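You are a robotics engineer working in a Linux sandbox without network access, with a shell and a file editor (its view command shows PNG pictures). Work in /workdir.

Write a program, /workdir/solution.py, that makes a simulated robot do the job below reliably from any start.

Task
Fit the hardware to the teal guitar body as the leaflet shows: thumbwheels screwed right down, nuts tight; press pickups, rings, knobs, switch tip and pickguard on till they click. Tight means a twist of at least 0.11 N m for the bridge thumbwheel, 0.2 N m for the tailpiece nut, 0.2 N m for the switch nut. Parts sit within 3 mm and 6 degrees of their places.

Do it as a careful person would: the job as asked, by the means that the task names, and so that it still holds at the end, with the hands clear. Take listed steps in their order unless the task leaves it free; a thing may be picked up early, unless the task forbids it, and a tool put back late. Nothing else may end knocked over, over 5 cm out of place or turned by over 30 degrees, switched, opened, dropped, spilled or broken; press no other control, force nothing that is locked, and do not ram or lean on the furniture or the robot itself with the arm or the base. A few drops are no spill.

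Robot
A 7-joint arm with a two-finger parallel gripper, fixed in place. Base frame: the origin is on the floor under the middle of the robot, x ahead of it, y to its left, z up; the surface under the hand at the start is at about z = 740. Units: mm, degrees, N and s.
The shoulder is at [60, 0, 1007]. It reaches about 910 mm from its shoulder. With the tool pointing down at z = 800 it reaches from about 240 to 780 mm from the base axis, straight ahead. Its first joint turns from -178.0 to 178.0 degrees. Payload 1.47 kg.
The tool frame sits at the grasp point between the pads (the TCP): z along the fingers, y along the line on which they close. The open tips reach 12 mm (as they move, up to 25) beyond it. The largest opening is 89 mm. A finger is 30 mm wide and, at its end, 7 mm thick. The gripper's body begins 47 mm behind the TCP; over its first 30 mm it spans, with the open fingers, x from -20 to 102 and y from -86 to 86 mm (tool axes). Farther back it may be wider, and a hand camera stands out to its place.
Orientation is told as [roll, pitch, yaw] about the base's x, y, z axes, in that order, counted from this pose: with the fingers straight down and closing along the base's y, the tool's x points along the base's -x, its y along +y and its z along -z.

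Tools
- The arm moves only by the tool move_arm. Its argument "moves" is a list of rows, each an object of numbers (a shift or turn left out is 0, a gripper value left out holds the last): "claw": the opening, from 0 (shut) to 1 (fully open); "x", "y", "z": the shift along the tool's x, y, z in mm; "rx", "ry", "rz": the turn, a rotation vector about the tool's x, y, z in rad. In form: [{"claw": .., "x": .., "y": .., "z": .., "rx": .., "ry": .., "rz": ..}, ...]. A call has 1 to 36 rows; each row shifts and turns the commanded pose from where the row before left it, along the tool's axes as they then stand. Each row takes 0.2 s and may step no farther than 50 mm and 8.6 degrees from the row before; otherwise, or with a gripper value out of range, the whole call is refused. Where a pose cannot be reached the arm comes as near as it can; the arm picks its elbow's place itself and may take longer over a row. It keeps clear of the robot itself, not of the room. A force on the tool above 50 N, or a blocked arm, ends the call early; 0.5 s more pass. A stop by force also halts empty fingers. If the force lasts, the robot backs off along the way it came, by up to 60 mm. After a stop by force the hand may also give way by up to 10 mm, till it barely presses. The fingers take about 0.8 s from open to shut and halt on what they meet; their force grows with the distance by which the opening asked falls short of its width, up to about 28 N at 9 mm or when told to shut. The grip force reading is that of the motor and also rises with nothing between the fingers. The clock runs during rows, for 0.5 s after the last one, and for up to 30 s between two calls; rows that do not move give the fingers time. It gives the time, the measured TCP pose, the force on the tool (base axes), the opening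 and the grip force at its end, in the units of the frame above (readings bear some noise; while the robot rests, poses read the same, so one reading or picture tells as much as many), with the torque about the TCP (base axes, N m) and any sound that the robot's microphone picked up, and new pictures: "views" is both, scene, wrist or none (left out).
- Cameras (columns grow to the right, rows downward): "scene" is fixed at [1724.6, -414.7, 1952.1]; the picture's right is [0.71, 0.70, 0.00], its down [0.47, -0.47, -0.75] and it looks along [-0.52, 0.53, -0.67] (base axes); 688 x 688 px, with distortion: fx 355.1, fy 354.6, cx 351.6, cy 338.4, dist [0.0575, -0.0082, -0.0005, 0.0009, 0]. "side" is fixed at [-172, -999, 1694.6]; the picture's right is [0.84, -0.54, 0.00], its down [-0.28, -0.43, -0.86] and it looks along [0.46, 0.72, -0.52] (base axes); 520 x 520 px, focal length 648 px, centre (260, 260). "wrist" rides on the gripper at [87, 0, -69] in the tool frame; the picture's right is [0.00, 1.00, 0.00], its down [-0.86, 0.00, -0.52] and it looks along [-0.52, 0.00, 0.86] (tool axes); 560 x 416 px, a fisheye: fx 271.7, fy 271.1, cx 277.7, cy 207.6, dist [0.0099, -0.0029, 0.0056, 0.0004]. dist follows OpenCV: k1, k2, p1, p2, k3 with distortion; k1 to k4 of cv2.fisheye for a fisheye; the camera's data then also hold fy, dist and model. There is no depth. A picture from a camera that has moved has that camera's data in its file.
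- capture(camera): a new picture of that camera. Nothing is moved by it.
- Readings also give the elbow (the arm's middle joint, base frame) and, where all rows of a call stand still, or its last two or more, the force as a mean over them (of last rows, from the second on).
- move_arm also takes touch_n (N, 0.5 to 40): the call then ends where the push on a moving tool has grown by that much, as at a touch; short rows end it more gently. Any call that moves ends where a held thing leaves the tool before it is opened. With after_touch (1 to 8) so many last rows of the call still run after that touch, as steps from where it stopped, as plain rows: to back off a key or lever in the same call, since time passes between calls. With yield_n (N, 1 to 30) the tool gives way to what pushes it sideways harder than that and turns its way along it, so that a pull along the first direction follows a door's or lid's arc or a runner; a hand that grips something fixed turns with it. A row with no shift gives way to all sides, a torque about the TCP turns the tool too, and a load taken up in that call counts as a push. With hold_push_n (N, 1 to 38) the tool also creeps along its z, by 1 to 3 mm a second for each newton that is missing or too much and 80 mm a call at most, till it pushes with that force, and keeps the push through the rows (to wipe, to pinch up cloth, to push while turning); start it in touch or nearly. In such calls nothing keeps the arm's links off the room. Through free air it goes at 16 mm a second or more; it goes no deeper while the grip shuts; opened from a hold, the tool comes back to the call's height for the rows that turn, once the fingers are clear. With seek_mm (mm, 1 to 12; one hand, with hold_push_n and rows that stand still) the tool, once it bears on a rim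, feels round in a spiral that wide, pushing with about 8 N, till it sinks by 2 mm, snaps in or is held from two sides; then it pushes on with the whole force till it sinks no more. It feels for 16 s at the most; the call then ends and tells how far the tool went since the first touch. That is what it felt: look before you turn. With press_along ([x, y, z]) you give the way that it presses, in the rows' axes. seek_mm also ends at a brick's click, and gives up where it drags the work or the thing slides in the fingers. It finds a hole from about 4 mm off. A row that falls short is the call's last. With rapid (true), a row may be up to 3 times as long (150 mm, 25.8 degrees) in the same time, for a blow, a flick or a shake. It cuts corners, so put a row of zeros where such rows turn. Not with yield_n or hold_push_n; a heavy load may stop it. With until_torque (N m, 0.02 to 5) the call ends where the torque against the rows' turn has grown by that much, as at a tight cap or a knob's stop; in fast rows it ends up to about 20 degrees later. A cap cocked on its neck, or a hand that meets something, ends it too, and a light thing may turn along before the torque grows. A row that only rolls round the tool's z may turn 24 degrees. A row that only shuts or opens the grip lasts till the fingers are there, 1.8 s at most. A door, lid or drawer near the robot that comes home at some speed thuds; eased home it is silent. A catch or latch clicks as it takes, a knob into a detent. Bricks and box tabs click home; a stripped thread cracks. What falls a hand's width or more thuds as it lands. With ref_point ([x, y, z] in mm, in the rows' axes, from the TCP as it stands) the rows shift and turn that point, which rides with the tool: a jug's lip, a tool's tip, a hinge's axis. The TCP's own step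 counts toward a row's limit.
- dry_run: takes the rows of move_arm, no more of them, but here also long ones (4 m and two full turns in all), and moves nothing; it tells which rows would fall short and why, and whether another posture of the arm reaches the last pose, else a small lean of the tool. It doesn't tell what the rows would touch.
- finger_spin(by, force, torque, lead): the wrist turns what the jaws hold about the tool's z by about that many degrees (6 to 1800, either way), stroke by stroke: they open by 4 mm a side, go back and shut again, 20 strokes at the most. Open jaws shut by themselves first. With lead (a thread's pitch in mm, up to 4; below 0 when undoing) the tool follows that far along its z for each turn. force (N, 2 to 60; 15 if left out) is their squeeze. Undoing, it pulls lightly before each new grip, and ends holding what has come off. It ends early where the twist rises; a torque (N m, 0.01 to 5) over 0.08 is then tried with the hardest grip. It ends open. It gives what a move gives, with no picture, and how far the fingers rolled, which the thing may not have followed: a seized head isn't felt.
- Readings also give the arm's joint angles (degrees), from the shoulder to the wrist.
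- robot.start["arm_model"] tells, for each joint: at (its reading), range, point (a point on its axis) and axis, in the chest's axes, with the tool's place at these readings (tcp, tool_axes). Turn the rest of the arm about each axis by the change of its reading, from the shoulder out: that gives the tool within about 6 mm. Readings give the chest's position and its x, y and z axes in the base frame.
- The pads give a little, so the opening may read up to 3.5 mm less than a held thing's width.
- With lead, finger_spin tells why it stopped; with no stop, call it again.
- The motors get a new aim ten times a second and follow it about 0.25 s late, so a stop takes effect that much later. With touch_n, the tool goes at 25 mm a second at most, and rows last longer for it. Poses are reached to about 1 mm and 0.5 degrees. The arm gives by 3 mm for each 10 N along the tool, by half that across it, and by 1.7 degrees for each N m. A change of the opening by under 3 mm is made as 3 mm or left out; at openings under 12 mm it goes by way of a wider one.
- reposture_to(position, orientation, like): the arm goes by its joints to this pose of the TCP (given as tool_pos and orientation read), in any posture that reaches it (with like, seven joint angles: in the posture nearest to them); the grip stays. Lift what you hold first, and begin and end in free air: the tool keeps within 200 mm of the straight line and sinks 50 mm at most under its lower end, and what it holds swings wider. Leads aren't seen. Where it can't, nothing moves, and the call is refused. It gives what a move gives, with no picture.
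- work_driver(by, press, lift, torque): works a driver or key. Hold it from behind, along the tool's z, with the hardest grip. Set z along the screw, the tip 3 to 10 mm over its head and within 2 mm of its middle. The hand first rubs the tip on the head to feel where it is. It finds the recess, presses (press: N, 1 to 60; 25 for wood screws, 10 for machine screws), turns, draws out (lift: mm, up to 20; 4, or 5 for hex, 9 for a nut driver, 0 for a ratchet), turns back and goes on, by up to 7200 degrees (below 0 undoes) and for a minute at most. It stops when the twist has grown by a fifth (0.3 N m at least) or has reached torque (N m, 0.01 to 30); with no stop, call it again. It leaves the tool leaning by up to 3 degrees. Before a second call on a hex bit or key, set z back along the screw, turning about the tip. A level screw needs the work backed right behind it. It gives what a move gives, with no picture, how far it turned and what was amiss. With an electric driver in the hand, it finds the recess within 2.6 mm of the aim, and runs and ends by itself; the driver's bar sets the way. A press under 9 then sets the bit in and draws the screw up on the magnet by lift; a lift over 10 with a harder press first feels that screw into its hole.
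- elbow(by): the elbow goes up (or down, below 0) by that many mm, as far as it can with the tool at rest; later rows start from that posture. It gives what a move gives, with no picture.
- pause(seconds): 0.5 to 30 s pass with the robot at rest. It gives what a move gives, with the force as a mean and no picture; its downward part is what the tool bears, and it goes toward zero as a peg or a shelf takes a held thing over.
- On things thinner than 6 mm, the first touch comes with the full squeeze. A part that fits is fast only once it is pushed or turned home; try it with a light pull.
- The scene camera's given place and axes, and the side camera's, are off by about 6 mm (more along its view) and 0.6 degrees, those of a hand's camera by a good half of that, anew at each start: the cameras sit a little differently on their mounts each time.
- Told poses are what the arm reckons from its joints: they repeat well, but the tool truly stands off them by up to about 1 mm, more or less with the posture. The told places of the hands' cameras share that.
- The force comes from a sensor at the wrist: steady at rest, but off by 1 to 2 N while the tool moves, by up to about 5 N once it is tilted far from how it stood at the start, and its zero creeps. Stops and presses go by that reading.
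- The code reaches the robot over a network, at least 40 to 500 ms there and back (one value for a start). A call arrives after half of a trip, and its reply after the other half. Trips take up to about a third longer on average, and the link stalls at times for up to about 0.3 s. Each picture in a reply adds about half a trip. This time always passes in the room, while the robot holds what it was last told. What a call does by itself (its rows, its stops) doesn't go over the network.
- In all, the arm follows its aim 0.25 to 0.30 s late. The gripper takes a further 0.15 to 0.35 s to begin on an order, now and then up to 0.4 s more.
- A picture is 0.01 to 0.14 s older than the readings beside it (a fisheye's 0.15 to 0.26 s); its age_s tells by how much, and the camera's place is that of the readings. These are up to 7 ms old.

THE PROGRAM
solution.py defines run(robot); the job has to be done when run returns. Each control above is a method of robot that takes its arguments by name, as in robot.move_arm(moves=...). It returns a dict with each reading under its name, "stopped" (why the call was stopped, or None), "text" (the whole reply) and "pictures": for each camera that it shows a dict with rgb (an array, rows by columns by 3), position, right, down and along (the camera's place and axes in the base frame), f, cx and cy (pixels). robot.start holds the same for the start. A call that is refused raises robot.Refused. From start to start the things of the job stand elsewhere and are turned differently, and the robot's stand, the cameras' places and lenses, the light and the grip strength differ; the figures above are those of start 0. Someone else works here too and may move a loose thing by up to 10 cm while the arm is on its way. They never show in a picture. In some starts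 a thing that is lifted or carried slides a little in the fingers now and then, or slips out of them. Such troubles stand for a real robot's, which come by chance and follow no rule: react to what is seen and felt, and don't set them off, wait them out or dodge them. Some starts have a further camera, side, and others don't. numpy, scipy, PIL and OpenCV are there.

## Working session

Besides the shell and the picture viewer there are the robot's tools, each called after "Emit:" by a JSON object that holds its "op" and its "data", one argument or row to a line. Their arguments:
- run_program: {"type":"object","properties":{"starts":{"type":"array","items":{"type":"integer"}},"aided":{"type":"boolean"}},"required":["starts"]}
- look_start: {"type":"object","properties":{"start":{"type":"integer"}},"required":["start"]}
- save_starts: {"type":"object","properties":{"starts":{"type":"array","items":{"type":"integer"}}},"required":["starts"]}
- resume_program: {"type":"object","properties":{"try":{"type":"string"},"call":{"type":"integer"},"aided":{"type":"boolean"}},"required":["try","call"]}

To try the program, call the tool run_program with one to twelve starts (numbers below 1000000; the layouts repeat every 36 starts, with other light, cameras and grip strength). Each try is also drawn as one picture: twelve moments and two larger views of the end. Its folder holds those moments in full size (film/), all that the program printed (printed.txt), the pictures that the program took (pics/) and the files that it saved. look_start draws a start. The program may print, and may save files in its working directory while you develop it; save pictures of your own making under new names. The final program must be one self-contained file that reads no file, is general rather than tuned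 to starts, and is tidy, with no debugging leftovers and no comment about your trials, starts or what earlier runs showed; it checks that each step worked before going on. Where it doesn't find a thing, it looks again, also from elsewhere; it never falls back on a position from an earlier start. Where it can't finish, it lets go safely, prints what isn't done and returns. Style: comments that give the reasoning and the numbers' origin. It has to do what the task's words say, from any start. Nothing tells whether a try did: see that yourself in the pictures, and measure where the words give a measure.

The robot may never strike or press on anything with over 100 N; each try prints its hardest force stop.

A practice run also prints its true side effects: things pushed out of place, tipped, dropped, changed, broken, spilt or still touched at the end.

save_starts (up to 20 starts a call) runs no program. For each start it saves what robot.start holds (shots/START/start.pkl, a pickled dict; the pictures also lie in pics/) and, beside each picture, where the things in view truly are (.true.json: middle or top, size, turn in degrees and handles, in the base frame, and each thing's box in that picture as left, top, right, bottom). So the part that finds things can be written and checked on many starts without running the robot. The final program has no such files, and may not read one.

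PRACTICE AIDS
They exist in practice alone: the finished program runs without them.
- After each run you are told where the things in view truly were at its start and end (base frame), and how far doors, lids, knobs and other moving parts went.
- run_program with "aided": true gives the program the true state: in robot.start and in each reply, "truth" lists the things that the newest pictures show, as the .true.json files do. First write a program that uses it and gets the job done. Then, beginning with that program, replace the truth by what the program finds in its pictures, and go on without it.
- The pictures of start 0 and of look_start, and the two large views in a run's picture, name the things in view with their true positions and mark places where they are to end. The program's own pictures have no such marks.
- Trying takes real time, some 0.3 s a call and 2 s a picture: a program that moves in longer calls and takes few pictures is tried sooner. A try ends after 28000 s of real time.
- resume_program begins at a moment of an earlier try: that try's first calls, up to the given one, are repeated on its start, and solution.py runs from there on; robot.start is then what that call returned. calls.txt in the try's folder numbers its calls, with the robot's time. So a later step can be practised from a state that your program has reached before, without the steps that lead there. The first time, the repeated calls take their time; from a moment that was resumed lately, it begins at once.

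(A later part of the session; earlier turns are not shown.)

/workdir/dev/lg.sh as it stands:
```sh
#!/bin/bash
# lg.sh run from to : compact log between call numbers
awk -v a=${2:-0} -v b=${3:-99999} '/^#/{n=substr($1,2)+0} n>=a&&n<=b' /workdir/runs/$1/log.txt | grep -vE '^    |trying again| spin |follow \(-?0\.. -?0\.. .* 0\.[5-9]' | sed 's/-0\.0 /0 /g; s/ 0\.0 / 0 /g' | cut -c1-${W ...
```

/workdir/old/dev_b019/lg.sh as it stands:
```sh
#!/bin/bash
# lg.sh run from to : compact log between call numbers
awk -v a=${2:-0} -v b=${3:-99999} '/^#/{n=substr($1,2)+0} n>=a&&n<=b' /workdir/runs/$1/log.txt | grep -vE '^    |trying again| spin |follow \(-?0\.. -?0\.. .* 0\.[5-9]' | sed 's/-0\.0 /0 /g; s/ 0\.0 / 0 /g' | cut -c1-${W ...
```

Emit:
{"op": "run_program", "data": {
  "starts": [468,469,470,471,473,475,476,477,478,488,497,501],
  "aided": true
}}

```text
start 468: the program ran to its end; ended at 8280 s after 4508 calls; force stops 0; side effects: skiff lead orange b was pushed out of place; skiff lead orange a was pushed out of place; picture: runs/021_start468/film.png
truly, at the start (base frame, mm): guitar body middle [608.0, 37.0, 777.0], turned -90.0 degrees; guitar bridge middle [633.0, 405.0, 755.0], turned 0.0 degrees; tailpiece middle [670.0, 330.0, 756.0], turned 0.0 degrees; control plate middle [718.0, 365.0, 757.0], turned -90.0 degrees; bridge thumbwheel middle [485.0, 427.0, 752.0], turned -90.0 degrees; bridge thumbwheel middle [485.0, 365.0, 752.0], turned -90.0 degrees; tailpiece nut middle [635.0, 477.0, 746.0], turned 2.0 degrees; tailpiece nut middle [599.0, 350.0, 754.0], turned -89.0 degrees; neck pickup middle [339.0, -305.0, 753.0], turned 146.0 degrees; middle pickup middle [497.0, -235.0, 757.0], turned 82.0 degrees; bridge pickup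 middle [512.0, -315.0, 761.0], turned -90.0 degrees; pickup ring middle [612.0, -280.0, 752.0], turned -90.0 degrees; pickup ring middle [612.0, -370.0, 752.0], turned -90.0 degrees; switch nut middle [485.0, 303.0, 752.0], turned -90.0 degrees; switch tip middle [625.0, 308.0, 754.0], turned -104.0 degrees; dome knob middle [324.0, 440.0, 749.0], turned -4.0 degrees
truly, at the end (base frame, mm): guitar body middle [607.0, 36.0, 777.0], turned -90.0 degrees; guitar bridge middle [613.0, 112.0, 801.0], turned 91.0 degrees; tailpiece middle [612.0, 161.0, 795.0], turned -90.0 degrees; control plate middle [519.0, 88.0, 785.0], turned -91.0 degrees; bridge thumbwheel middle [576.0, 112.0, 794.0], turned -61.0 degrees; bridge thumbwheel middle [471.0, 372.0, 752.0], turned -86.0 degrees; tailpiece nut middle [654.0, 161.0, 806.0], turned -61.0 degrees; tailpiece nut middle [572.0, 162.0, 806.0], turned -7.0 degrees; neck pickup middle [612.0, -50.0, 786.0], turned -90.0 degrees; middle pickup middle [612.0, 7.0, 786.0], turned 90.0 degrees; bridge pickup middle [612.0, 64.0, 785.0], turned 90.0 degrees; pickup ring middle [612.0, 64.0, 789.0], turned 90.0 degrees; pickup ring middle [612.0, -50.0, 789.0], turned 91.0 degrees; switch nut middle [518.0, 24.0, 791.0], turned 50.0 degrees; switch tip middle [482.0, 18.0, 754.0], turned 7.0 degrees; dome knob middle [519.0, 116.0, 800.0], turned 52.0 degrees

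start 469: the program ran to its end; ended at 10717 s after 6825 calls; force stops 0; side effects: none; picture: runs/021_start469/film.png
truly, at the start (base frame, mm): guitar body middle [609.0, -77.0, 777.0], turned -90.0 degrees; guitar bridge middle [648.0, 257.0, 755.0], turned -171.0 degrees; tailpiece middle [617.0, 156.0, 754.0], turned 79.0 degrees; control plate middle [718.0, 265.0, 757.0], turned -90.0 degrees; bridge thumbwheel middle [524.0, 372.0, 749.0], turned 9.0 degrees; bridge thumbwheel middle [485.0, 265.0, 752.0], turned -90.0 degrees; tailpiece nut middle [611.0, 353.0, 754.0], turned 158.0 degrees; tailpiece nut middle [591.0, 265.0, 754.0], turned -90.0 degrees; neck pickup middle [443.0, -521.0, 758.0], turned -5.0 degrees; middle pickup middle [516.0, -309.0, 756.0], turned 90.0 degrees; bridge pickup middle [431.0, -340.0, 757.0], turned 22.0 degrees; pickup ring middle [612.0, -380.0, 752.0], turned -90.0 degrees; pickup ring middle [598.0, -467.0, 752.0], turned 8.0 degrees; switch nut middle [441.0, 141.0, 744.0], turned 155.0 degrees; switch tip middle [674.0, 326.0, 754.0], turned 58.0 degrees; dome knob middle [427.0, 367.0, 749.0], turned -60.0 degrees
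truly, at the end (base frame, mm): guitar body middle [590.0, -85.0, 777.0], turned -84.0 degrees; guitar bridge middle [587.0, -9.0, 801.0], turned -82.0 degrees; tailpiece middle [581.0, 41.0, 795.0], turned -84.0 degrees; control plate middle [495.0, -44.0, 785.0], turned -84.0 degrees; bridge thumbwheel middle [549.0, -13.0, 794.0], turned -95.0 degrees; bridge thumbwheel middle [585.0, -65.0, 776.0], turned 162.0 degrees; tailpiece nut middle [621.0, 46.0, 806.0], turned 135.0 degrees; tailpiece nut middle [540.0, 36.0, 806.0], turned -6.0 degrees; neck pickup middle [604.0, -170.0, 786.0], turned 96.0 degrees; middle pickup middle [598.0, -113.0, 786.0], turned -83.0 degrees; bridge pickup middle [390.0, 69.0, 753.0], turned -45.0 degrees; pickup ring middle [591.0, -56.0, 789.0], turned -83.0 degrees; pickup ring middle [604.0, -170.0, 789.0], turned -84.0 degrees; switch nut middle [502.0, -107.0, 791.0], turned -82.0 degrees; switch tip middle [502.0, -107.0, 812.0], turned -114.0 degrees; dome knob middle [492.0, -15.0, 800.0], turned -150.0 degrees

start 470: the program ran to its end; ended at 5662 s after 3802 calls; force stops 0; side effects: skiff lead orange a was pushed out of place; skiff lead orange was pushed out of place; picture: runs/021_start470/film.png
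truly, at the start (base frame, mm): guitar body middle [609.0, 23.0, 777.0], turned -90.0 degrees; guitar bridge middle [633.0, 405.0, 755.0], turned 0.0 degrees; tailpiece middle [672.0, 357.0, 756.0], turned 178.0 degrees; control plate middle [718.0, 365.0, 757.0], turned -90.0 degrees; bridge thumbwheel middle [490.0, 470.0, 750.0], turned -60.0 degrees; bridge thumbwheel middle [485.0, 365.0, 752.0], turned -90.0 degrees; tailpiece nut middle [590.0, 455.0, 754.0], turned 80.0 degrees; tailpiece nut middle [621.0, 292.0, 754.0], turned -177.0 degrees; neck pickup middle [512.0, -387.0, 761.0], turned -90.0 degrees; middle pickup middle [488.0, -247.0, 757.0], turned 111.0 degrees; bridge pickup middle [420.0, -281.0, 753.0], turned -160.0 degrees; pickup ring middle [612.0, -280.0, 752.0], turned -90.0 degrees; pickup ring middle [612.0, -370.0, 752.0], turned -90.0 degrees; switch nut middle [496.0, 259.0, 750.0], turned -152.0 degrees; switch tip middle [659.0, 447.0, 754.0], turned -135.0 degrees; dome knob middle [407.0, 402.0, 749.0], turned 119.0 degrees
truly, at the end (base frame, mm): guitar body middle [609.0, 22.0, 777.0], turned -90.0 degrees; guitar bridge middle [614.0, 98.0, 805.0], turned -90.0 degrees; tailpiece middle [615.0, 148.0, 795.0], turned -90.0 degrees; control plate middle [519.0, 74.0, 785.0], turned -90.0 degrees; bridge thumbwheel middle [651.0, 98.0, 794.0], turned 147.0 degrees; bridge thumbwheel middle [577.0, 98.0, 794.0], turned -150.0 degrees; tailpiece nut middle [654.0, 148.0, 806.0], turned 93.0 degrees; tailpiece nut middle [573.0, 148.0, 806.0], turned -44.0 degrees; neck pickup middle [614.0, -64.0, 786.0], turned -90.0 degrees; middle pickup middle [614.0, -7.0, 786.0], turned -90.0 degrees; bridge pickup middle [613.0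, 50.0, 785.0], turned -90.0 degrees; pickup ring middle [614.0, 50.0, 789.0], turned 89.0 degrees; pickup ring middle [614.0, -64.0, 789.0], turned 90.0 degrees; switch nut middle [491.0, 10.0, 788.0], turned 167.0 degrees; switch tip middle [566.0, 47.0, 790.0], turned 13.0 degrees; dome knob middle [519.0, 142.0, 800.0], turned 101.0 degrees

start 471: the program ran to its end; ended at 6331 s after 3929 calls; force stops 0; side effects: none; picture: runs/021_start471/film.png
truly, at the start (base frame, mm): guitar body middle [659.0, 23.0, 777.0], turned -90.0 degrees; guitar bridge middle [683.0, 405.0, 755.0], turned 0.0 degrees; tailpiece middle [720.0, 330.0, 756.0], turned 0.0 degrees; control plate middle [768.0, 365.0, 757.0], turned -90.0 degrees; bridge thumbwheel middle [535.0, 427.0, 752.0], turned -90.0 degrees; bridge thumbwheel middle [528.0, 342.0, 752.0], turned -122.0 degrees; tailpiece nut middle [641.0, 427.0, 754.0], turned -90.0 degrees; tailpiece nut middle [660.0, 278.0, 754.0], turned -41.0 degrees; neck pickup middle [430.0, -400.0, 753.0], turned 45.0 degrees; middle pickup middle [476.0, -294.0, 749.0], turned 33.0 degrees; bridge pickup middle [562.0, -315.0, 761.0], turned -90.0 degrees; pickup ring middle [665.0, -238.0, 752.0], turned -128.0 degrees; pickup ring middle [662.0, -370.0, 752.0], turned -90.0 degrees; switch nut middle [520.0, 247.0, 744.0], turned -151.0 degrees; switch tip middle [643.0, 322.0, 754.0], turned -90.0 degrees; dome knob middle [575.0, 450.0, 757.0], turned 56.0 degrees
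truly, at the end (base frame, mm): guitar body middle [659.0, 23.0, 777.0], turned -90.0 degrees; guitar bridge middle [394.0, -30.0, 747.0], turned -8.0 degrees; tailpiece middle [664.0, 148.0, 795.0], turned -90.0 degrees; control plate middle [570.0, 75.0, 785.0], turned -91.0 degrees; bridge thumbwheel middle [701.0, 99.0, 794.0], turned -94.0 degrees; bridge thumbwheel middle [627.0, 98.0, 794.0], turned -131.0 degrees; tailpiece nut middle [705.0, 149.0, 806.0], turned -29.0 degrees; tailpiece nut middle [623.0, 148.0, 806.0], turned 173.0 degrees; neck pickup middle [664.0, -63.0, 786.0], turned 90.0 degrees; middle pickup middle [664.0, -6.0, 786.0], turned -90.0 degrees; bridge pickup middle [664.0, 51.0, 786.0], turned 90.0 degrees; pickup ring middle [664.0, 51.0, 789.0], turned 91.0 degrees; pickup ring middle [664.0, -63.0, 789.0], turned -91.0 degrees; switch nut middle [570.0, 10.0, 791.0], turned 153.0 degrees; switch tip middle [570.0, 10.0, 811.0], turned -81.0 degrees; dome knob middle [570.0, 102.0, 800.0], turned 108.0 degrees

start 473: the program ran to its end; ended at 12887 s after 6762 calls; force stops 2, the hardest at 50 N; side effects: none; picture: runs/021_start473/film.png
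truly, at the start (base frame, mm): guitar body middle [659.0, -27.0, 777.0], turned -90.0 degrees; guitar bridge middle [652.0, 197.0, 747.0], turned 85.0 degrees; tailpiece middle [720.0, 280.0, 756.0], turned 0.0 degrees; control plate middle [768.0, 315.0, 757.0], turned -90.0 degrees; bridge thumbwheel middle [535.0, 377.0, 752.0], turned -90.0 degrees; bridge thumbwheel middle [535.0, 315.0, 752.0], turned -90.0 degrees; tailpiece nut middle [641.0, 377.0, 754.0], turned -90.0 degrees; tailpiece nut middle [671.0, 309.0, 754.0], turned -70.0 degrees; neck pickup middle [564.0, -408.0, 761.0], turned 8.0 degrees; middle pickup middle [492.0, -280.0, 754.0], turned 180.0 degrees; bridge pickup middle [472.0, -345.0, 753.0], turned -82.0 degrees; pickup ring middle [654.0, -304.0, 752.0], turned 24.0 degrees; pickup ring middle [662.0, -420.0, 752.0], turned -90.0 degrees; switch nut middle [509.0, 208.0, 749.0], turned 152.0 degrees; switch tip middle [713.0, 401.0, 754.0], turned 60.0 degrees; dome knob middle [576.0, 379.0, 757.0], turned -11.0 degrees
truly, at the end (base frame, mm): guitar body middle [571.0, -25.0, 777.0], turned -98.0 degrees; guitar bridge middle [403.0, -1.0, 784.0], turned -93.0 degrees; tailpiece middle [594.0, 98.0, 795.0], turned 82.0 degrees; control plate middle [388.0, 106.0, 741.0], turned -3.0 degrees; bridge thumbwheel middle [550.0, 55.0, 794.0], turned -149.0 degrees; bridge thumbwheel middle [623.0, 45.0, 794.0], turned -151.0 degrees; tailpiece nut middle [634.0, 93.0, 806.0], turned 133.0 degrees; tailpiece nut middle [552.0, 105.0, 806.0], turned 60.0 degrees; neck pickup middle [564.0, -109.0, 790.0], turned 82.0 degrees; middle pickup middle [496.0, -279.0, 749.0], turned 156.0 degrees; bridge pickup middle [477.0, -208.0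, 756.0], turned 109.0 degrees; pickup ring middle [580.0, 2.0, 789.0], turned 83.0 degrees; pickup ring middle [398.0, -3.0, 744.0], turned 1.0 degrees; switch nut middle [481.0, -25.0, 788.0], turned -110.0 degrees; switch tip middle [481.0, -25.0, 812.0], turned 100.0 degrees; dome knob middle [488.0, 27.0, 800.0], turned 114.0 degrees

start 475: the program ran to its end; ended at 7797 s after 4985 calls; force stops 0; side effects: skiff lead orange a was pushed out of place; skiff lead orange was pushed out of place; picture: runs/021_start475/film.png
truly, at the start (base frame, mm): guitar body middle [659.0, -77.0, 777.0], turned -90.0 degrees; guitar bridge middle [683.0, 305.0, 755.0], turned 0.0 degrees; tailpiece middle [720.0, 230.0, 756.0], turned 0.0 degrees; control plate middle [768.0, 265.0, 757.0], turned -90.0 degrees; bridge thumbwheel middle [535.0, 327.0, 752.0], turned -90.0 degrees; bridge thumbwheel middle [546.0, 247.0, 752.0], turned -43.0 degrees; tailpiece nut middle [718.0, 377.0, 752.0], turned -1.0 degrees; tailpiece nut middle [641.0, 265.0, 754.0], turned -90.0 degrees; neck pickup middle [526.0, -491.0, 761.0], turned 95.0 degrees; middle pickup middle [471.0, -408.0, 749.0], turned 80.0 degrees; bridge pickup middle [473.0, -309.0, 753.0], turned 16.0 degrees; pickup ring middle [657.0, -350.0, 752.0], turned 109.0 degrees; pickup ring middle [662.0, -470.0, 752.0], turned -90.0 degrees; switch nut middle [506.0, 203.0, 751.0], turned 105.0 degrees; switch tip middle [682.0, 224.0, 754.0], turned 179.0 degrees; dome knob middle [606.0, 378.0, 751.0], turned 1.0 degrees
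truly, at the end (base frame, mm): guitar body middle [655.0, -78.0, 777.0], turned -90.0 degrees; guitar bridge middle [660.0, -2.0, 805.0], turned -89.0 degrees; tailpiece middle [659.0, 49.0, 795.0], turned 90.0 degrees; control plate middle [565.0, -25.0, 785.0], turned -91.0 degrees; bridge thumbwheel middle [622.0, -2.0, 794.0], turned -136.0 degrees; bridge thumbwheel middle [696.0, -1.0, 794.0], turned -12.0 degrees; tailpiece nut middle [618.0, 48.0, 806.0], turned 94.0 degrees; tailpiece nut middle [700.0, 49.0, 806.0], turned 4.0 degrees; neck pickup middle [660.0, -164.0, 786.0], turned 90.0 degrees; middle pickup middle [660.0, -107.0, 786.0], turned 90.0 degrees; bridge pickup middle [659.0, -50.0, 785.0], turned 90.0 degrees; pickup ring middle [659.0, -50.0, 789.0], turned 90.0 degrees; pickup ring middle [660.0, -164.0, 789.0], turned -90.0 degrees; switch nut middle [566.0, -90.0, 791.0], turned 147.0 degrees; switch tip middle [538.0, -35.0, 790.0], turned -161.0 degrees; dome knob middle [606.0, 378.0, 751.0], turned 1.0 degrees

start 476: the program ran to its end; ended at 6534 s after 3695 calls; force stops 1, the hardest at 51 N; side effects: none; picture: runs/021_start476/film.png
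truly, at the start (base frame, mm): guitar body middle [609.0, 23.0, 777.0], turned -90.0 degrees; guitar bridge middle [633.0, 405.0, 755.0], turned 0.0 degrees; tailpiece middle [625.0, 282.0, 756.0], turned 128.0 degrees; control plate middle [718.0, 365.0, 757.0], turned -90.0 degrees; bridge thumbwheel middle [485.0, 427.0, 752.0], turned -90.0 degrees; bridge thumbwheel middle [485.0, 365.0, 752.0], turned -90.0 degrees; tailpiece nut middle [646.0, 479.0, 746.0], turned 171.0 degrees; tailpiece nut middle [591.0, 365.0, 754.0], turned -90.0 degrees; neck pickup middle [478.0, -403.0, 761.0], turned 104.0 degrees; middle pickup middle [499.0, -301.0, 757.0], turned -164.0 degrees; bridge pickup middle [428.0, -213.0, 757.0], turned 102.0 degrees; pickup ring middle [612.0, -280.0, 752.0], turned -90.0 degrees; pickup ring middle [612.0, -370.0, 752.0], turned -90.0 degrees; switch nut middle [470.0, 321.0, 752.0], turned 43.0 degrees; switch tip middle [498.0, 483.0, 746.0], turned 137.0 degrees; dome knob middle [365.0, 404.0, 749.0], turned -153.0 degrees
truly, at the end (base frame, mm): guitar body middle [610.0, 9.0, 777.0], turned -88.0 degrees; guitar bridge middle [613.0, 86.0, 801.0], turned -88.0 degrees; tailpiece middle [611.0, 134.0, 795.0], turned 92.0 degrees; control plate middle [543.0, 128.0, 785.0], turned -83.0 degrees; bridge thumbwheel middle [485.0, 427.0, 752.0], turned -90.0 degrees; bridge thumbwheel middle [575.0, 84.0, 794.0], turned 118.0 degrees; tailpiece nut middle [652.0, 137.0, 806.0], turned -92.0 degrees; tailpiece nut middle [570.0, 134.0, 806.0], turned -99.0 degrees; neck pickup middle [619.0, -77.0, 785.0], turned -88.0 degrees; middle pickup middle [616.0, -19.0, 786.0], turned 92.0 degrees; bridge pickup middle [614.0,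 37.0, 786.0], turned 92.0 degrees; pickup ring middle [613.0, 37.0, 788.0], turned 92.0 degrees; pickup ring middle [619.0, -78.0, 788.0], turned -88.0 degrees; switch nut middle [522.0, -6.0, 791.0], turned 46.0 degrees; switch tip middle [522.0, -6.0, 812.0], turned -77.0 degrees; dome knob middle [517.0, 126.0, 800.0], turned 160.0 degrees

start 477: the program ran to its end; ended at 6835 s after 4022 calls; force stops 0; side effects: none; picture: runs/021_start477/film.png
truly, at the start (base frame, mm): guitar body middle [609.0, -77.0, 777.0], turned -90.0 degrees; guitar bridge middle [691.0, 377.0, 747.0], turned -92.0 degrees; tailpiece middle [670.0, 230.0, 756.0], turned 0.0 degrees; control plate middle [718.0, 265.0, 757.0], turned -90.0 degrees; bridge thumbwheel middle [499.0, 363.0, 752.0], turned 36.0 degrees; bridge thumbwheel middle [485.0, 265.0, 752.0], turned -90.0 degrees; tailpiece nut middle [582.0, 348.0, 754.0], turned 81.0 degrees; tailpiece nut middle [606.0, 221.0, 754.0], turned 121.0 degrees; neck pickup middle [394.0, -400.0, 753.0], turned 88.0 degrees; middle pickup middle [422.0, -326.0, 749.0], turned -157.0 degrees; bridge pickup middle [507.0, -340.0, 761.0], turned -92.0 degrees; pickup ring middle [612.0, -380.0, 752.0], turned -90.0 degrees; pickup ring middle [612.0, -470.0, 752.0], turned -90.0 degrees; switch nut middle [501.0, 184.0, 752.0], turned 84.0 degrees; switch tip middle [637.0, 180.0, 754.0], turned 75.0 degrees; dome knob middle [350.0, 309.0, 749.0], turned 84.0 degrees
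truly, at the end (base frame, mm): guitar body middle [595.0, -71.0, 777.0], turned -91.0 degrees; guitar bridge middle [352.0, -177.0, 747.0], turned -1.0 degrees; tailpiece middle [601.0, 54.0, 795.0], turned -91.0 degrees; control plate middle [506.0, -17.0, 785.0], turned -92.0 degrees; bridge thumbwheel middle [637.0, 5.0, 794.0], turned -24.0 degrees; bridge thumbwheel middle [563.0, 5.0, 794.0], turned 117.0 degrees; tailpiece nut middle [642.0, 55.0, 806.0], turned 47.0 degrees; tailpiece nut middle [560.0, 56.0, 806.0], turned 22.0 degrees; neck pickup middle [599.0, -157.0, 786.0], turned 90.0 degrees; middle pickup middle [599.0, -100.0, 786.0], turned 89.0 degrees; bridge pickup middle [600.0, -43.0, 786.0], turned -91.0 degrees; pickup ring middle [600.0, -43.0, 789.0], turned -91.0 degrees; pickup ring middle [599.0, -157.0, 789.0], turned -91.0 degrees; switch nut middle [506.0, -82.0, 791.0], turned 12.0 degrees; switch tip middle [506.0, -82.0, 812.0], turned 126.0 degrees; dome knob middle [507.0, 10.0, 800.0], turned -14.0 degrees

start 478: the program ran to its end; ended at 6998 s after 3978 calls; force stops 0; side effects: none; picture: runs/021_start478/film.png
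truly, at the start (base frame, mm): guitar body middle [610.0, -22.0, 777.0], turned -89.0 degrees; guitar bridge middle [633.0, 355.0, 755.0], turned 0.0 degrees; tailpiece middle [670.0, 280.0, 756.0], turned 0.0 degrees; control plate middle [718.0, 315.0, 757.0], turned -90.0 degrees; bridge thumbwheel middle [485.0, 377.0, 752.0], turned -90.0 degrees; bridge thumbwheel middle [485.0, 315.0, 752.0], turned -90.0 degrees; tailpiece nut middle [591.0, 377.0, 754.0], turned -90.0 degrees; tailpiece nut middle [591.0, 315.0, 754.0], turned -90.0 degrees; neck pickup middle [319.0, -319.0, 753.0], turned 150.0 degrees; middle pickup middle [452.0, -270.0, 755.0], turned 180.0 degrees; bridge pickup middle [512.0, -365.0, 761.0], turned -90.0 degrees; pickup ring middle [612.0, -330.0, 752.0], turned -90.0 degrees; pickup ring middle [612.0, -420.0, 752.0], turned -90.0 degrees; switch nut middle [474.0, 238.0, 752.0], turned -6.0 degrees; switch tip middle [610.0, 225.0, 754.0], turned 106.0 degrees; dome knob middle [494.0, 432.0, 751.0], turned -1.0 degrees
truly, at the end (base frame, mm): guitar body middle [610.0, -21.0, 777.0], turned -89.0 degrees; guitar bridge middle [614.0, 54.0, 805.0], turned 91.0 degrees; tailpiece middle [613.0, 104.0, 795.0], turned -89.0 degrees; control plate middle [520.0, 28.0, 785.0], turned -90.0 degrees; bridge thumbwheel middle [650.0, 55.0, 794.0], turned 90.0 degrees; bridge thumbwheel middle [576.0, 54.0, 794.0], turned -82.0 degrees; tailpiece nut middle [571.0, 104.0, 806.0], turned -175.0 degrees; tailpiece nut middle [760.0, 202.0, 746.0], turned -56.0 degrees; neck pickup middle [617.0, -107.0, 786.0], turned 91.0 degrees; middle pickup middle [615.0, -50.0, 786.0], turned 91.0 degrees; bridge pickup middle [614.0, 7.0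, 786.0], turned 91.0 degrees; pickup ring middle [614.0, 7.0, 789.0], turned -90.0 degrees; pickup ring middle [617.0, -107.0, 789.0], turned -90.0 degrees; switch nut middle [521.0, -35.0, 791.0], turned -53.0 degrees; switch tip middle [521.0, -35.0, 811.0], turned 85.0 degrees; dome knob middle [520.0, 17.0, 800.0], turned 109.0 degrees

start 488: the program ran to its end; ended at 5652 s after 3155 calls; force stops 2, the hardest at 90 N; side effects: none; picture: runs/021_start488/film.png
truly, at the start (base frame, mm): guitar body middle [617.0, -24.0, 777.0], turned -90.0 degrees; guitar bridge middle [633.0, 355.0, 755.0], turned 0.0 degrees; tailpiece middle [670.0, 280.0, 756.0], turned 0.0 degrees; control plate middle [718.0, 315.0, 757.0], turned -90.0 degrees; bridge thumbwheel middle [485.0, 377.0, 752.0], turned -90.0 degrees; bridge thumbwheel middle [485.0, 315.0, 752.0], turned -90.0 degrees; tailpiece nut middle [577.0, 421.0, 751.0], turned -104.0 degrees; tailpiece nut middle [591.0, 315.0, 754.0], turned -90.0 degrees; neck pickup middle [512.0, -437.0, 761.0], turned -90.0 degrees; middle pickup middle [450.0, -257.0, 754.0], turned 73.0 degrees; bridge pickup middle [421.0, -357.0, 753.0], turned 167.0 degrees; pickup ring middle [573.0, -318.0, 752.0], turned -146.0 degrees; pickup ring middle [612.0, -420.0, 752.0], turned -90.0 degrees; switch nut middle [485.0, 253.0, 752.0], turned -90.0 degrees; switch tip middle [585.0, 207.0, 746.0], turned -98.0 degrees; dome knob middle [530.0, 434.0, 751.0], turned -179.0 degrees
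truly, at the end (base frame, mm): guitar body middle [617.0, -24.0, 777.0], turned -90.0 degrees; guitar bridge middle [623.0, 52.0, 801.0], turned 89.0 degrees; tailpiece middle [622.0, 102.0, 795.0], turned 90.0 degrees; control plate middle [528.0, 28.0, 785.0], turned -91.0 degrees; bridge thumbwheel middle [585.0, 52.0, 794.0], turned 12.0 degrees; bridge thumbwheel middle [485.0, 315.0, 752.0], turned -90.0 degrees; tailpiece nut middle [663.0, 102.0, 806.0], turned 107.0 degrees; tailpiece nut middle [581.0, 102.0, 806.0], turned -71.0 degrees; neck pickup middle [622.0, -110.0, 786.0], turned -90.0 degrees; middle pickup middle [622.0, -53.0, 786.0], turned -90.0 degrees; bridge pickup middle [622.0, 4.0, 787.0], turned -90.0 degrees; pickup ring middle [622.0, -110.0, 789.0], turned -89.0 degrees; pickup ring middle [622.0, 4.0, 789.0], turned -90.0 degrees; switch nut middle [528.0, -36.0, 791.0], turned -78.0 degrees; switch tip middle [528.0, -36.0, 812.0], turned 123.0 degrees; dome knob middle [528.0, 56.0, 801.0], turned 34.0 degrees

start 497: the program ran to its end; ended at 10549 s after 6329 calls; force stops 0; side effects: none; picture: runs/021_start497/film.png
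truly, at the start (base frame, mm): guitar body middle [609.0, 73.0, 777.0], turned -90.0 degrees; guitar bridge middle [574.0, 291.0, 747.0], turned 103.0 degrees; tailpiece middle [670.0, 380.0, 756.0], turned 0.0 degrees; control plate middle [718.0, 415.0, 757.0], turned -90.0 degrees; bridge thumbwheel middle [474.0, 459.0, 752.0], turned -65.0 degrees; bridge thumbwheel middle [485.0, 415.0, 752.0], turned -90.0 degrees; tailpiece nut middle [582.0, 524.0, 748.0], turned -54.0 degrees; tailpiece nut middle [591.0, 415.0, 754.0], turned -90.0 degrees; neck pickup middle [486.0, -350.0, 761.0], turned -151.0 degrees; middle pickup middle [421.0, -158.0, 749.0], turned 155.0 degrees; bridge pickup middle [521.0, -232.0, 761.0], turned 91.0 degrees; pickup ring middle [612.0, -230.0, 752.0], turned -90.0 degrees; pickup ring middle [612.0, -320.0, 752.0], turned -90.0 degrees; switch nut middle [451.0, 311.0, 749.0], turned 63.0 degrees; switch tip middle [602.0, 467.0, 754.0], turned -34.0 degrees; dome knob middle [417.0, 493.0, 749.0], turned 28.0 degrees
truly, at the end (base frame, mm): guitar body middle [594.0, 69.0, 777.0], turned -93.0 degrees; guitar bridge middle [353.0, -4.0, 784.0], turned -92.0 degrees; tailpiece middle [604.0, 193.0, 795.0], turned 87.0 degrees; control plate middle [508.0, 126.0, 785.0], turned -93.0 degrees; bridge thumbwheel middle [640.0, 143.0, 794.0], turned 33.0 degrees; bridge thumbwheel middle [566.0, 146.0, 794.0], turned 163.0 degrees; tailpiece nut middle [595.0, 586.0, 758.0], turned -79.0 degrees; tailpiece nut middle [564.0, 196.0, 806.0], turned 165.0 degrees; neck pickup middle [568.0, -156.0, 757.0], turned -90.0 degrees; middle pickup middle [425.0, -159.0, 749.0], turned -30.0 degrees; bridge pickup middle [600.0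, 97.0, 786.0], turned 87.0 degrees; pickup ring middle [600.0, 97.0, 789.0], turned -92.0 degrees; pickup ring middle [595.0, -17.0, 789.0], turned -92.0 degrees; switch nut middle [505.0, 61.0, 791.0], turned -47.0 degrees; dome knob middle [509.0, 153.0, 800.0], turned -31.0 degrees; dome knob middle [511.0, 193.0, 800.0], turned 157.0 degrees

start 501: the program ran to its end; ended at 6283 s after 3243 calls; force stops 1, the hardest at 50 N; side effects: none; picture: runs/021_start501/film.png
truly, at the start (base frame, mm): guitar body middle [609.0, -77.0, 777.0], turned -90.0 degrees; guitar bridge middle [633.0, 305.0, 755.0], turned 0.0 degrees; tailpiece middle [663.0, 203.0, 756.0], turned 180.0 degrees; control plate middle [718.0, 265.0, 757.0], turned -90.0 degrees; bridge thumbwheel middle [485.0, 327.0, 752.0], turned -90.0 degrees; bridge thumbwheel middle [485.0, 265.0, 752.0], turned -90.0 degrees; tailpiece nut middle [653.0, 375.0, 748.0], turned 0.0 degrees; tailpiece nut middle [591.0, 265.0, 754.0], turned -90.0 degrees; neck pickup middle [473.0, -476.0, 761.0], turned 109.0 degrees; middle pickup middle [429.0, -350.0, 749.0], turned 36.0 degrees; bridge pickup middle [512.0, -415.0, 761.0], turned -90.0 degrees; pickup ring middle [612.0, -349.0, 752.0], turned -62.0 degrees; pickup ring middle [612.0, -470.0, 752.0], turned -90.0 degrees; switch nut middle [449.0, 208.0, 749.0], turned -2.0 degrees; switch tip middle [574.0, 222.0, 754.0], turned -55.0 degrees; dome knob middle [478.0, 380.0, 751.0], turned 177.0 degrees
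truly, at the end (base frame, mm): guitar body middle [545.0, -77.0, 777.0], turned -99.0 degrees; guitar bridge middle [559.0, -9.0, 805.0], turned 70.0 degrees; tailpiece middle [568.0, 46.0, 795.0], turned 81.0 degrees; control plate middle [608.0, 192.0, 749.0], turned -130.0 degrees; bridge thumbwheel middle [598.0, -8.0, 794.0], turned -150.0 degrees; bridge thumbwheel middle [525.0, 3.0, 794.0], turned 50.0 degrees; tailpiece nut middle [609.0, 41.0, 806.0], turned 112.0 degrees; tailpiece nut middle [528.0, 53.0, 806.0], turned 59.0 degrees; neck pickup middle [537.0, -163.0, 785.0], turned 82.0 degrees; middle pickup middle [545.0, -106.0, 786.0], turned 81.0 degrees; bridge pickup middle [554.0, -50.0, 786.0], turned -99.0 degrees; pickup ring middle [554.0, -50.0, 789.0], turned -99.0 degrees; pickup ring middle [537.0, -162.0, 789.0], turned 82.0 degrees; switch nut middle [456.0, -75.0, 788.0], turned 44.0 degrees; switch tip middle [455.0, -75.0, 812.0], turned 125.0 degrees; dome knob middle [469.0, 16.0, 800.0], turned -63.0 degrees
```

```bash
cd /workdir; for d in runs/021_*; do echo "--- $d $(grep -c DROP $d/log.txt) drops; $(tail -1 $d/log.txt | cut -c1-200)"; grep -E "FAILED|lost at|Error" $d/log.txt | cut -c1-150; done
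```

```text
--- runs/021_start468 15 drops; #4507 t8280 END ['thumbwheel', 'knob', 'switch tip']
#511 t1115 FAILED thumbwheel the thumbwheel doesn't get home
#2996 t5543 FAILED knob no loose knob is found
#3003 t5564 lost at [528, 202, 793] tilt 0
#3899 t7164 FAILED switch tip the switch tip doesn't get home
#3959 t7260 lost at [482, 18, 754] tilt 0
--- runs/021_start469 14 drops; #6819 t10717 END ['thumbwheel', 'bridge pickup', 'knob']
#994 t1333 FAILED thumbwheel the thumbwheel doesn't get home
#3806 t5723 FAILED bridge pickup the bridge pickup doesn't get home
#5732 t9134 FAILED knob the knob doesn't get home
--- runs/021_start470 17 drops; #3800 t5662 END ['switch nut', 'switch tip']
#2242 t3328 FAILED switch nut no loose switch nut is found
#2249 t3343 lost at [490, 10, 788] tilt 0
#3615 t5399 FAILED switch tip the switch tip doesn't get home
#3674 t5481 lost at [566, 47, 790] tilt 90
--- runs/021_start471 17 drops; #3928 t6331 END ['bridge']
#1816 t2820 FAILED bridge the bridge doesn't get home
#1866 t2893 lost at [398, -81, 784] tilt 90
--- runs/021_start473 15 drops; #6760 t12887 END ['bridge', 'bridge pickup', 'middle pickup', 'neck pickup', 'ring', 'control plate', 'switch nut']
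#873 t1483 FAILED bridge the bridge doesn't get home
#923 t1563 lost at [402, -1, 784] tilt 90
#1813 t3051 FAILED bridge pickup the bridge pickup doesn't get home
#2524 t4277 FAILED middle pickup the middle pickup doesn't get home
#3214 t5444 FAILED neck pickup the neck pickup doesn't get home
#4021 t6846 FAILED ring the ring doesn't get home
#4654 t7905 FAILED control plate the control plate doesn't get home
#5406 t10298 FAILED switch nut the switch nut doesn't get home
#5457 t10375 lost at [482, -23, 788] tilt 180
--- runs/021_start475 17 drops; #4982 t7797 END ['knob', 'knob', 'switch tip', 'pickguard']
#2968 t4767 FAILED knob the knob doesn't get home
#3374 t5349 FAILED knob the knob doesn't get home
#4406 t6901 FAILED switch tip the switch tip doesn't get home
#4457 t6967 lost at [538, -35, 790] tilt 90
#4937 t7721 FAILED pickguard the pickguard doesn't get home
--- runs/021_start476 15 drops; #3694 t6534 END ['thumbwheel', 'control plate', 'knob', 'pickguard']
#493 t1040 FAILED thumbwheel the thumbwheel doesn't get home
#2341 t4088 FAILED control plate no loose control plate is found
#2349 t4099 lost at [543, 128, 785] tilt 0
#2878 t5100 FAILED knob no loose knob is found
#2885 t5122 lost at [555, 92, 798] tilt 90
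#3648 t6465 FAILED pickguard the pickguard doesn't get home
--- runs/021_start477 17 drops; #4016 t6835 END ['bridge']
#1951 t2920 FAILED bridge no loose bridge is found
#1958 t2940 lost at [352, -125, 784] tilt 90
--- runs/021_start478 18 drops; #3971 t6997 END ['tailpiece nut']
#2062 t3590 FAILED tailpiece nut the tailpiece nut doesn't get home
--- runs/021_start488 15 drops; #3152 t5651 END ['thumbwheel']
#493 t1026 FAILED thumbwheel the thumbwheel doesn't get home
--- runs/021_start497 13 drops; #6325 t10549 END ['bridge', 'tailpiece nut', 'middle pickup', 'neck pickup', 'switch nut', 'switch tip', 'pickguard']
#1718 t2516 FAILED bridge no loose bridge is found
#1725 t2536 lost at [352, -4, 784] tilt 90
#2067 t3049 FAILED tailpiece nut no loose tailpiece nut is found
#2075 t3079 lost at [595, 586, 758] tilt 39
#2836 t4257 FAILED middle pickup the middle pickup doesn't get home
#3553 t5419 FAILED neck pickup the neck pickup doesn't get home
#4644 t7799 FAILED switch nut the switch nut doesn't get home
#5704 t9476 FAILED switch tip the switch tip doesn't get home
#6323 t10517 FAILED pickguard no loose pickguard is found
--- runs/021_start501 17 drops; #3241 t6283 END ['control plate', 'switch nut']
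#1820 t2591 FAILED control plate no loose control plate is found
#1827 t2607 lost at [600, 111, 788] tilt 27
#2278 t4876 FAILED switch nut the switch nut doesn't get home
```

```bash
cd /workdir; du -sh runs/021* | tail -3; for d in runs/021_*; do echo "--- $d"; awk '/=====/{if(k!="")print n0, k, t; k=$4" "$5; sub(/ real/,"",k); t=""; n0=$1} /TROUBLE/{s=$0; sub(/.*TROUBLE /,"",s); if(s~/on purpose/) next; gsub(/the /,"",s); sub(k,"",s); gsub(/ +/," ",s); t=t"|"substr(s,1,16)} /FAILED/{t=t" FAILED"} END{print n0,k,t}' $d/log.txt | grep -E '\||FAILED' | cut -c1-220; done
```

```text
309M	runs/021_start488
645M	runs/021_start497
322M	runs/021_start501
--- runs/021_start468
#10 thumbwheel | can't be taken 
#110 thumbwheel | can't be taken | can't be taken | can't be taken | can't be taken | can't be taken | can't be taken | can't be taken | can't be taken | can't be taken | can't be taken  FAILED
#1057 tailpiece nut |fingers don't ge
#1592 ring | doesn't click
#1976 control plate |fingers don't ge|fingers didn't c|fingers didn't c|fingers didn't c|fingers didn't c
#2797 knob  FAILED
#3003 switch tip |fingers don't ge| can't be taken |fingers don't ge|fingers don't ge| can't be taken |fingers don't ge|part slipped out|fingers don't ge|hand met somethi FAILED
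#3959 pickguard |fingers didn't c|fingers didn't c|fingers didn't c|fingers didn't c|fingers didn't c|fingers didn't c|part slipped out
--- runs/021_start469
#10 thumbwheel |part slipped out|part slipped out| can't be taken | can't be taken 
#441 thumbwheel | can't be taken | can't be taken | can't be taken | can't be taken | can't be taken | can't be taken | can't be taken | can't be taken | can't be taken | can't be taken  FAILED
#1036 tailpiece |arm finds no way| doesn't come to|part slipped out| doesn't come to
#2831 bridge pickup |part slipped out| doesn't go on| doesn't go on| doesn't go on| doesn't go on| doesn't go on| doesn't go on| doesn't go on| doesn't go on| doesn't go on FAILED
#3858 middle pickup |part slipped out
#4447 control plate |fingers didn't c|fingers didn't c|fingers didn't c
#4915 switch nut | doesn't get tig
#5128 knob | is stuck| doesn't go on| is stuck| is stuck| is stuck| is stuck| is stuck| is stuck| is stuck FAILED
#5776 knob | is stuck
#5967 knob | is stuck|fingers don't ge| is stuck| is stuck| is stuck| is stuck| is stuck| is stuck
--- runs/021_start470
#309 tailpiece |part slipped out
#922 middle pickup |part slipped out
#1233 ring | doesn't click
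#1524 ring |part slipped out| doesn't click
#1973 switch nut  FAILED
#2593 switch tip |fingers don't ge|hand met somethi|fingers don't ge|hand met somethi|hand met somethi|fingers don't ge|fingers didn't c|hand met somethi|hand met somethi FAILED
--- runs/021_start471
#387 bridge | can't be taken | can't be taken | can't be taken | can't be taken | can't be taken | can't be taken | can't be taken | can't be taken | can't be taken  FAILED
#1904 tailpiece nut |hand met somethi|hand met somethi|fingers didn't c
#2285 bridge pickup |fingers don't ge
#2648 neck pickup |part slipped out
#3555 switch tip |part slipped out
--- runs/021_start473
#359 bridge | can't be taken | can't be taken | can't be taken | can't be taken | can't be taken | can't be taken | can't be taken | can't be taken | can't be taken | can't be taken  FAILED
#1144 bridge pickup |hand met somethi|hand met somethi|hand met somethi|hand met somethi|hand met somethi|hand met somethi|hand met somethi|hand met somethi|hand met somethi FAILED
#1865 middle pickup |hand met somethi|hand met somethi|hand met somethi|hand met somethi|part slipped out|hand met somethi|hand met somethi|hand met somethi|hand met somethi|hand met somethi FAILED
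#2576 neck pickup |hand met somethi|fingers didn't c|hand met somethi|hand met somethi|hand met somethi|hand met somethi|hand met somethi|hand met somethi|hand met somethi FAILED
#3389 ring |hand met somethi|hand met somethi|hand met somethi|hand met somethi|hand met somethi|hand met somethi|hand met somethi|fingers don't ge|fingers don't ge FAILED
#4065 control plate |fingers didn't c|fingers didn't c|fingers didn't c|fingers didn't c|fingers didn't c|fingers didn't c|fingers didn't c|fingers didn't c|fingers didn't c FAILED
#4698 switch nut |fingers don't ge| isn't between f| isn't between f| isn't between f| isn't between f| isn't between f| isn't between f| isn't between f| isn't between f| isn't between f FAILED
#5571 knob | can't be taken 
#5696 knob | can't be taken | can't be taken | can't be taken | is no longer wh| can't be taken |fingers don't ge| can't be taken 
#6396 pickguard | can't be taken | can't be taken | can't be taken 
--- runs/021_start475
#161 thumbwheel | doesn't get tig
#779 tailpiece nut | is no longer wh
#1496 neck pickup | is stuck| is stuck
#2281 knob |fingers didn't c|fingers didn't c
#2476 knob | doesn't go on| can't be taken | can't be taken | can't be taken | can't be taken | can't be taken | can't be taken |fingers don't ge| can't be taken  FAILED
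#3010 knob | can't be taken | can't be taken | can't be taken | can't be taken | can't be taken | can't be taken | can't be taken | can't be taken | can't be taken | can't be taken  FAILED
#3416 switch tip |hand met somethi|fingers don't ge| can't be taken |fingers don't ge|fingers don't ge|hand met somethi|hand met somethi|hand met somethi|fingers don't ge FAILED
#4457 pickguard |fingers didn't c|fingers didn't c|fingers didn't c| can't be taken | can't be taken | can't be taken | can't be taken | can't be taken | can't be taken  FAILED
--- runs/021_start476
#10 thumbwheel | can't be taken 
#110 thumbwheel | can't be taken | can't be taken | can't be taken | can't be taken | can't be taken | can't be taken | can't be taken | can't be taken | can't be taken | can't be taken  FAILED
#1121 tailpiece nut |fingers don't ge
#1867 ring |fingers don't ge
#2088 control plate  FAILED
#2678 knob  FAILED
#3052 pickguard |fingers didn't c|fingers didn't c|fingers didn't c|fingers didn't c|fingers didn't c|fingers didn't c|fingers didn't c|fingers didn't c|fingers didn't c FAILED
--- runs/021_start477
#241 tailpiece | is no longer wh|hand met somethi|hand met somethi
#1311 bridge |part slipped out|fingers didn't c|fingers didn't c|part slipped out FAILED
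#2182 bridge pickup |hand met somethi|hand met somethi
#3060 switch nut | isn't between f| doesn't get tig
--- runs/021_start478
#382 tailpiece |arm finds no way|arm finds no way|hand met somethi| doesn't come to|part slipped out
#1598 tailpiece nut | can't be taken | can't be taken | can't be taken | can't be taken | can't be taken | can't be taken | can't be taken | can't be taken | can't be taken  FAILED
#2258 middle pickup |part slipped out
--- runs/021_start488
#10 thumbwheel | can't be taken 
#110 thumbwheel | can't be taken | can't be taken | can't be taken | can't be taken | can't be taken | can't be taken | can't be taken | can't be taken | can't be taken | can't be taken  FAILED
#1600 ring | doesn't click
#2917 pickguard |body isn't found
--- runs/021_start497
#10 thumbwheel | doesn't get tig
#375 tailpiece |part slipped out| is no longer wh|part slipped out| doesn't come to
#1556 bridge  FAILED
#1765 tailpiece nut |hand met somethi|hand met somethi|part slipped out FAILED
#2200 middle pickup |hand met somethi|hand met somethi|hand met somethi|hand met somethi|hand met somethi|hand met somethi|hand met somethi|hand met somethi|hand met somethi|hand met somethi FAILED
#2888 neck pickup |hand met somethi|hand met somethi|hand met somethi|hand met somethi|hand met somethi|hand met somethi|hand met somethi|hand met somethi|hand met somethi FAILED
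#3963 switch nut |hand met somethi|hand met somethi|hand met somethi|part slipped out|hand met somethi|fingers don't ge| isn't between f| isn't between f| can't be taken | isn't between f FAILED
#5051 switch tip |hand met somethi|hand met somethi|hand met somethi|hand met somethi|hand met somethi|hand met somethi|hand met somethi|hand met somethi|hand met somethi|hand met somethi FAILED
#5756 pickguard |fingers didn't c|fingers didn't c|hand met somethi|fingers didn't c FAILED
--- runs/021_start501
#1271 ring | doesn't click
#1551 control plate |fingers didn't c FAILED
#1827 switch nut | isn't between f| isn't between f| isn't between f| isn't between f| isn't between f| isn't between f| isn't between f| isn't between f| isn't between f| isn't between f FAILED
#2807 switch tip |fingers don't ge| can't be taken 
```

```bash
cd /workdir; grep -h -i "force on the tool \(rose\|went\|was\|exceed\)\|50 N\|blocked" runs/021*/log.txt | cut -c1-250 | head; grep -n "sweep" runs/021*/log.txt | grep "(" | cut -c1-220; echo; W=200 dev/lg.sh 021_start488 2917 3152 | head -40
```

```text
#4461 t7586 move_arm p=[393.5 172.3 768.2] F=[-0.5 -0.1 1.4] w=3.1 stopped in row 1: the force on the tool passed its limit at 50 N (the readings are from after the stop)
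#4940 t8682 finger_spin p=[549.3 -35.3 820.6] F=[-2.9 -0.9 3.6] w=8.8 stopped: the force on the tool passed its limit at 50 N (the readings are from after the stop) | fingers rolled: 550.0 | strokes: 4
#88 t150 nospin [577, -1, 794] tilt 0
#1741 t3156 move_arm p=[628.1 2.9 822.1] F=[-5.4 -0.2 6.3] w=35.6 stopped in row 3: the force on the tool passed its limit at 50 N (the readings are from after the stop)
#1415 t2019 move_arm p=[613.9 -162.7 817.1] F=[-0.9 0.5 1.3] w=39.9 stopped in row 1: the force on the tool passed its limit at 50 N (the readings are from after the stop)
runs/021_start468/log.txt:44:#118 t238 sweep thumbwheel 54.00 (510.6 349.8 775.4 180.0 0.0 -30.0) (493.3 359.8 775.4 180.0 0.0 -30.0)
runs/021_start469/log.txt:1035:#2686 t3829 sweep tailpiece nut 52.00 (589.5 182.1 775.8 180.0 0.0 15.0) (531.5 166.6 775.8 180.0 0.0 15.0)
runs/021_start470/log.txt:893:#3433 t5117 sweep switch tip 51.00 (337.6 41.7 767.4 -180.0 0.0 -90.0) (337.6 121.7 767.4 -180.0 0.0 -90.0)
runs/021_start475/log.txt:1115:#3959 t6201 sweep switch tip 51.00 (382.9 70.6 767.2 -180.0 0.0 -120.0) (342.9 1.3 767.2 -180.0 0.0 -120.0)
runs/021_start477/log.txt:1028:#3119 t4655 sweep switch nut 53.00 (523.7 206.7 774.9 -180.0 0.0 -135.0) (495.4 178.4 774.9 -180.0 0.0 -135.0)
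runs/021_start478/log.txt:690:#1892 t3287 sweep tailpiece nut 18.41 (631.7 205.5 768.4 180.0 0.0 180.0) (731.7 205.5 768.4 180.0 0.0 180.0)
runs/021_start488/log.txt:355:#824 t1566 sweep tailpiece nut 51.00 (554.7 228.9 775.8 -180.0 0.0 -90.0) (554.7 288.9 775.8 -180.0 0.0 -90.0)
runs/021_start488/log.txt:740:#2286 t4183 sweep knob 46.00 (540.7 204.0 767.4 180.0 0.0 180.0) (360.7 204.0 767.4 180.0 0.0 180.0)
runs/021_start497/log.txt:1766:#5917 t9810 sweep pickguard 49.04 (545.2 13.0 812.8 180.0 0.0 -105.0) (529.7 -44.9 812.8 180.0 0.0 -105.0)

#2917 t5283 ===== pickguard real 9208 cpu 803 MB 296
#2926 t5296 close pickguard (701.6 -376.7 760.4 1.0 -0.1 90.3) 0.69 0.97 known 0.68 0.96
#2926 t5296 plan pickguard 0.81 [8.6] 8 (701.6 -370.6 779.5 -180.0 -10.0 -89.7) (543.2 -107.3 813.0 179.5 -10.2 -89.9)
#2932 t5309 still (0.0 -0.1 0.4 -0.6 0.4 -0.1) 0.82
#2934 t5313 down 0.69 [8.6] [0.4 -0.7 0.8]
#2935 t5315 gripped 42.00
#2941 t5326 DROP pickguard 0.91 [544.3 -106.5 837.9]
#2941 t5326 TROUBLE dropped on purpose
#2949 t5336 inspect pickguard (-1.2 0 1.2 -0.5 -0.3 0.4) 0.68 1.00
#2991 t5393 follow (0.9 0.2 0 0 0 -0.1) 0.33
#3007 t5416 body (622.5 -20.9 784.1 -0.1 0 0.1) 0.43 (83.0 7.9 -69.2 -31.3 0.1 89.8)
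#3023 t5441 body (622.7 -20.7 784.1 -0.1 0 -0.1) 0.41 (83.0 7.9 -69.2 -31.3 0.1 89.8)
#3039 t5467 body (622.8 -20.5 784.1 -0.2 0 0.0) 0.37 (83.0 7.9 -69.2 -31.3 0.1 89.8)
#3055 t5494 body (623.1 -20.9 784.1 -0.1 0 -0.1) 0.42 (83.0 7.9 -69.2 -31.3 0.1 89.8)
#3055 t5494 TROUBLE the body isn't found
#3097 t5557 follow (0.8 0.1 0 0 0 -0.1) 0.33
#3097 t5557 survey 
#3097 t5557 truth pickguard 
#3104 t5569 close pickguard (542.6 -115.3 795.3 -2.0 -0.1 90.5) 0.68 1.00 known 0.68 1.00
#3104 t5569 plan pickguard 0.80 [8.6] 8 (542.5 -115.4 814.3 -180.0 10.0 -89.5) (543.6 -113.5 813.0 179.5 9.8 -90.0)
#3109 t5577 still (-0.3 -0.3 0.1 -1.2 0 0.0) 0.69
#3113 t5584 down 0.65 [8.8] [0.4 0.1 1.4]
#3114 t5586 gripped 41.60
#3120 t5594 hand pickguard (-0.5 -0.1 -0.2 -0.2 0 0.1) 0.64 (-0.5 0 -0.2 -0.2 0 0.1) 0.64 TRUTH
#3126 t5604 touch (-79.0 -93.5 15.0 0.1 0 90.0) [0.0 -0.2 1.8]
#3127 t5611 move_arm p=[542.3 -115.0 814.4] F=[1.0 0.1 1.8] w=41.6 the tool went since the first touch: [-0.9, -1.3, -3.9] | stopped in row 3: it sank and bears again, or is held from two sides
#3127 t5611 seek (-79.4 -95.2 10.5 -1.1 0.5 89.9) [-0.5 -0.7 6.7]
#3147 t5642 move_arm p=[543.8 -113.7 820.4] F=[-7.3 0.8 34.7] w=0.0 heard: snap
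#3147 t5642 push [-0.3 0.3 -1.4] [-6.8 1.0 33.0] True
#3152 t5651 END ['thumbwheel']
```

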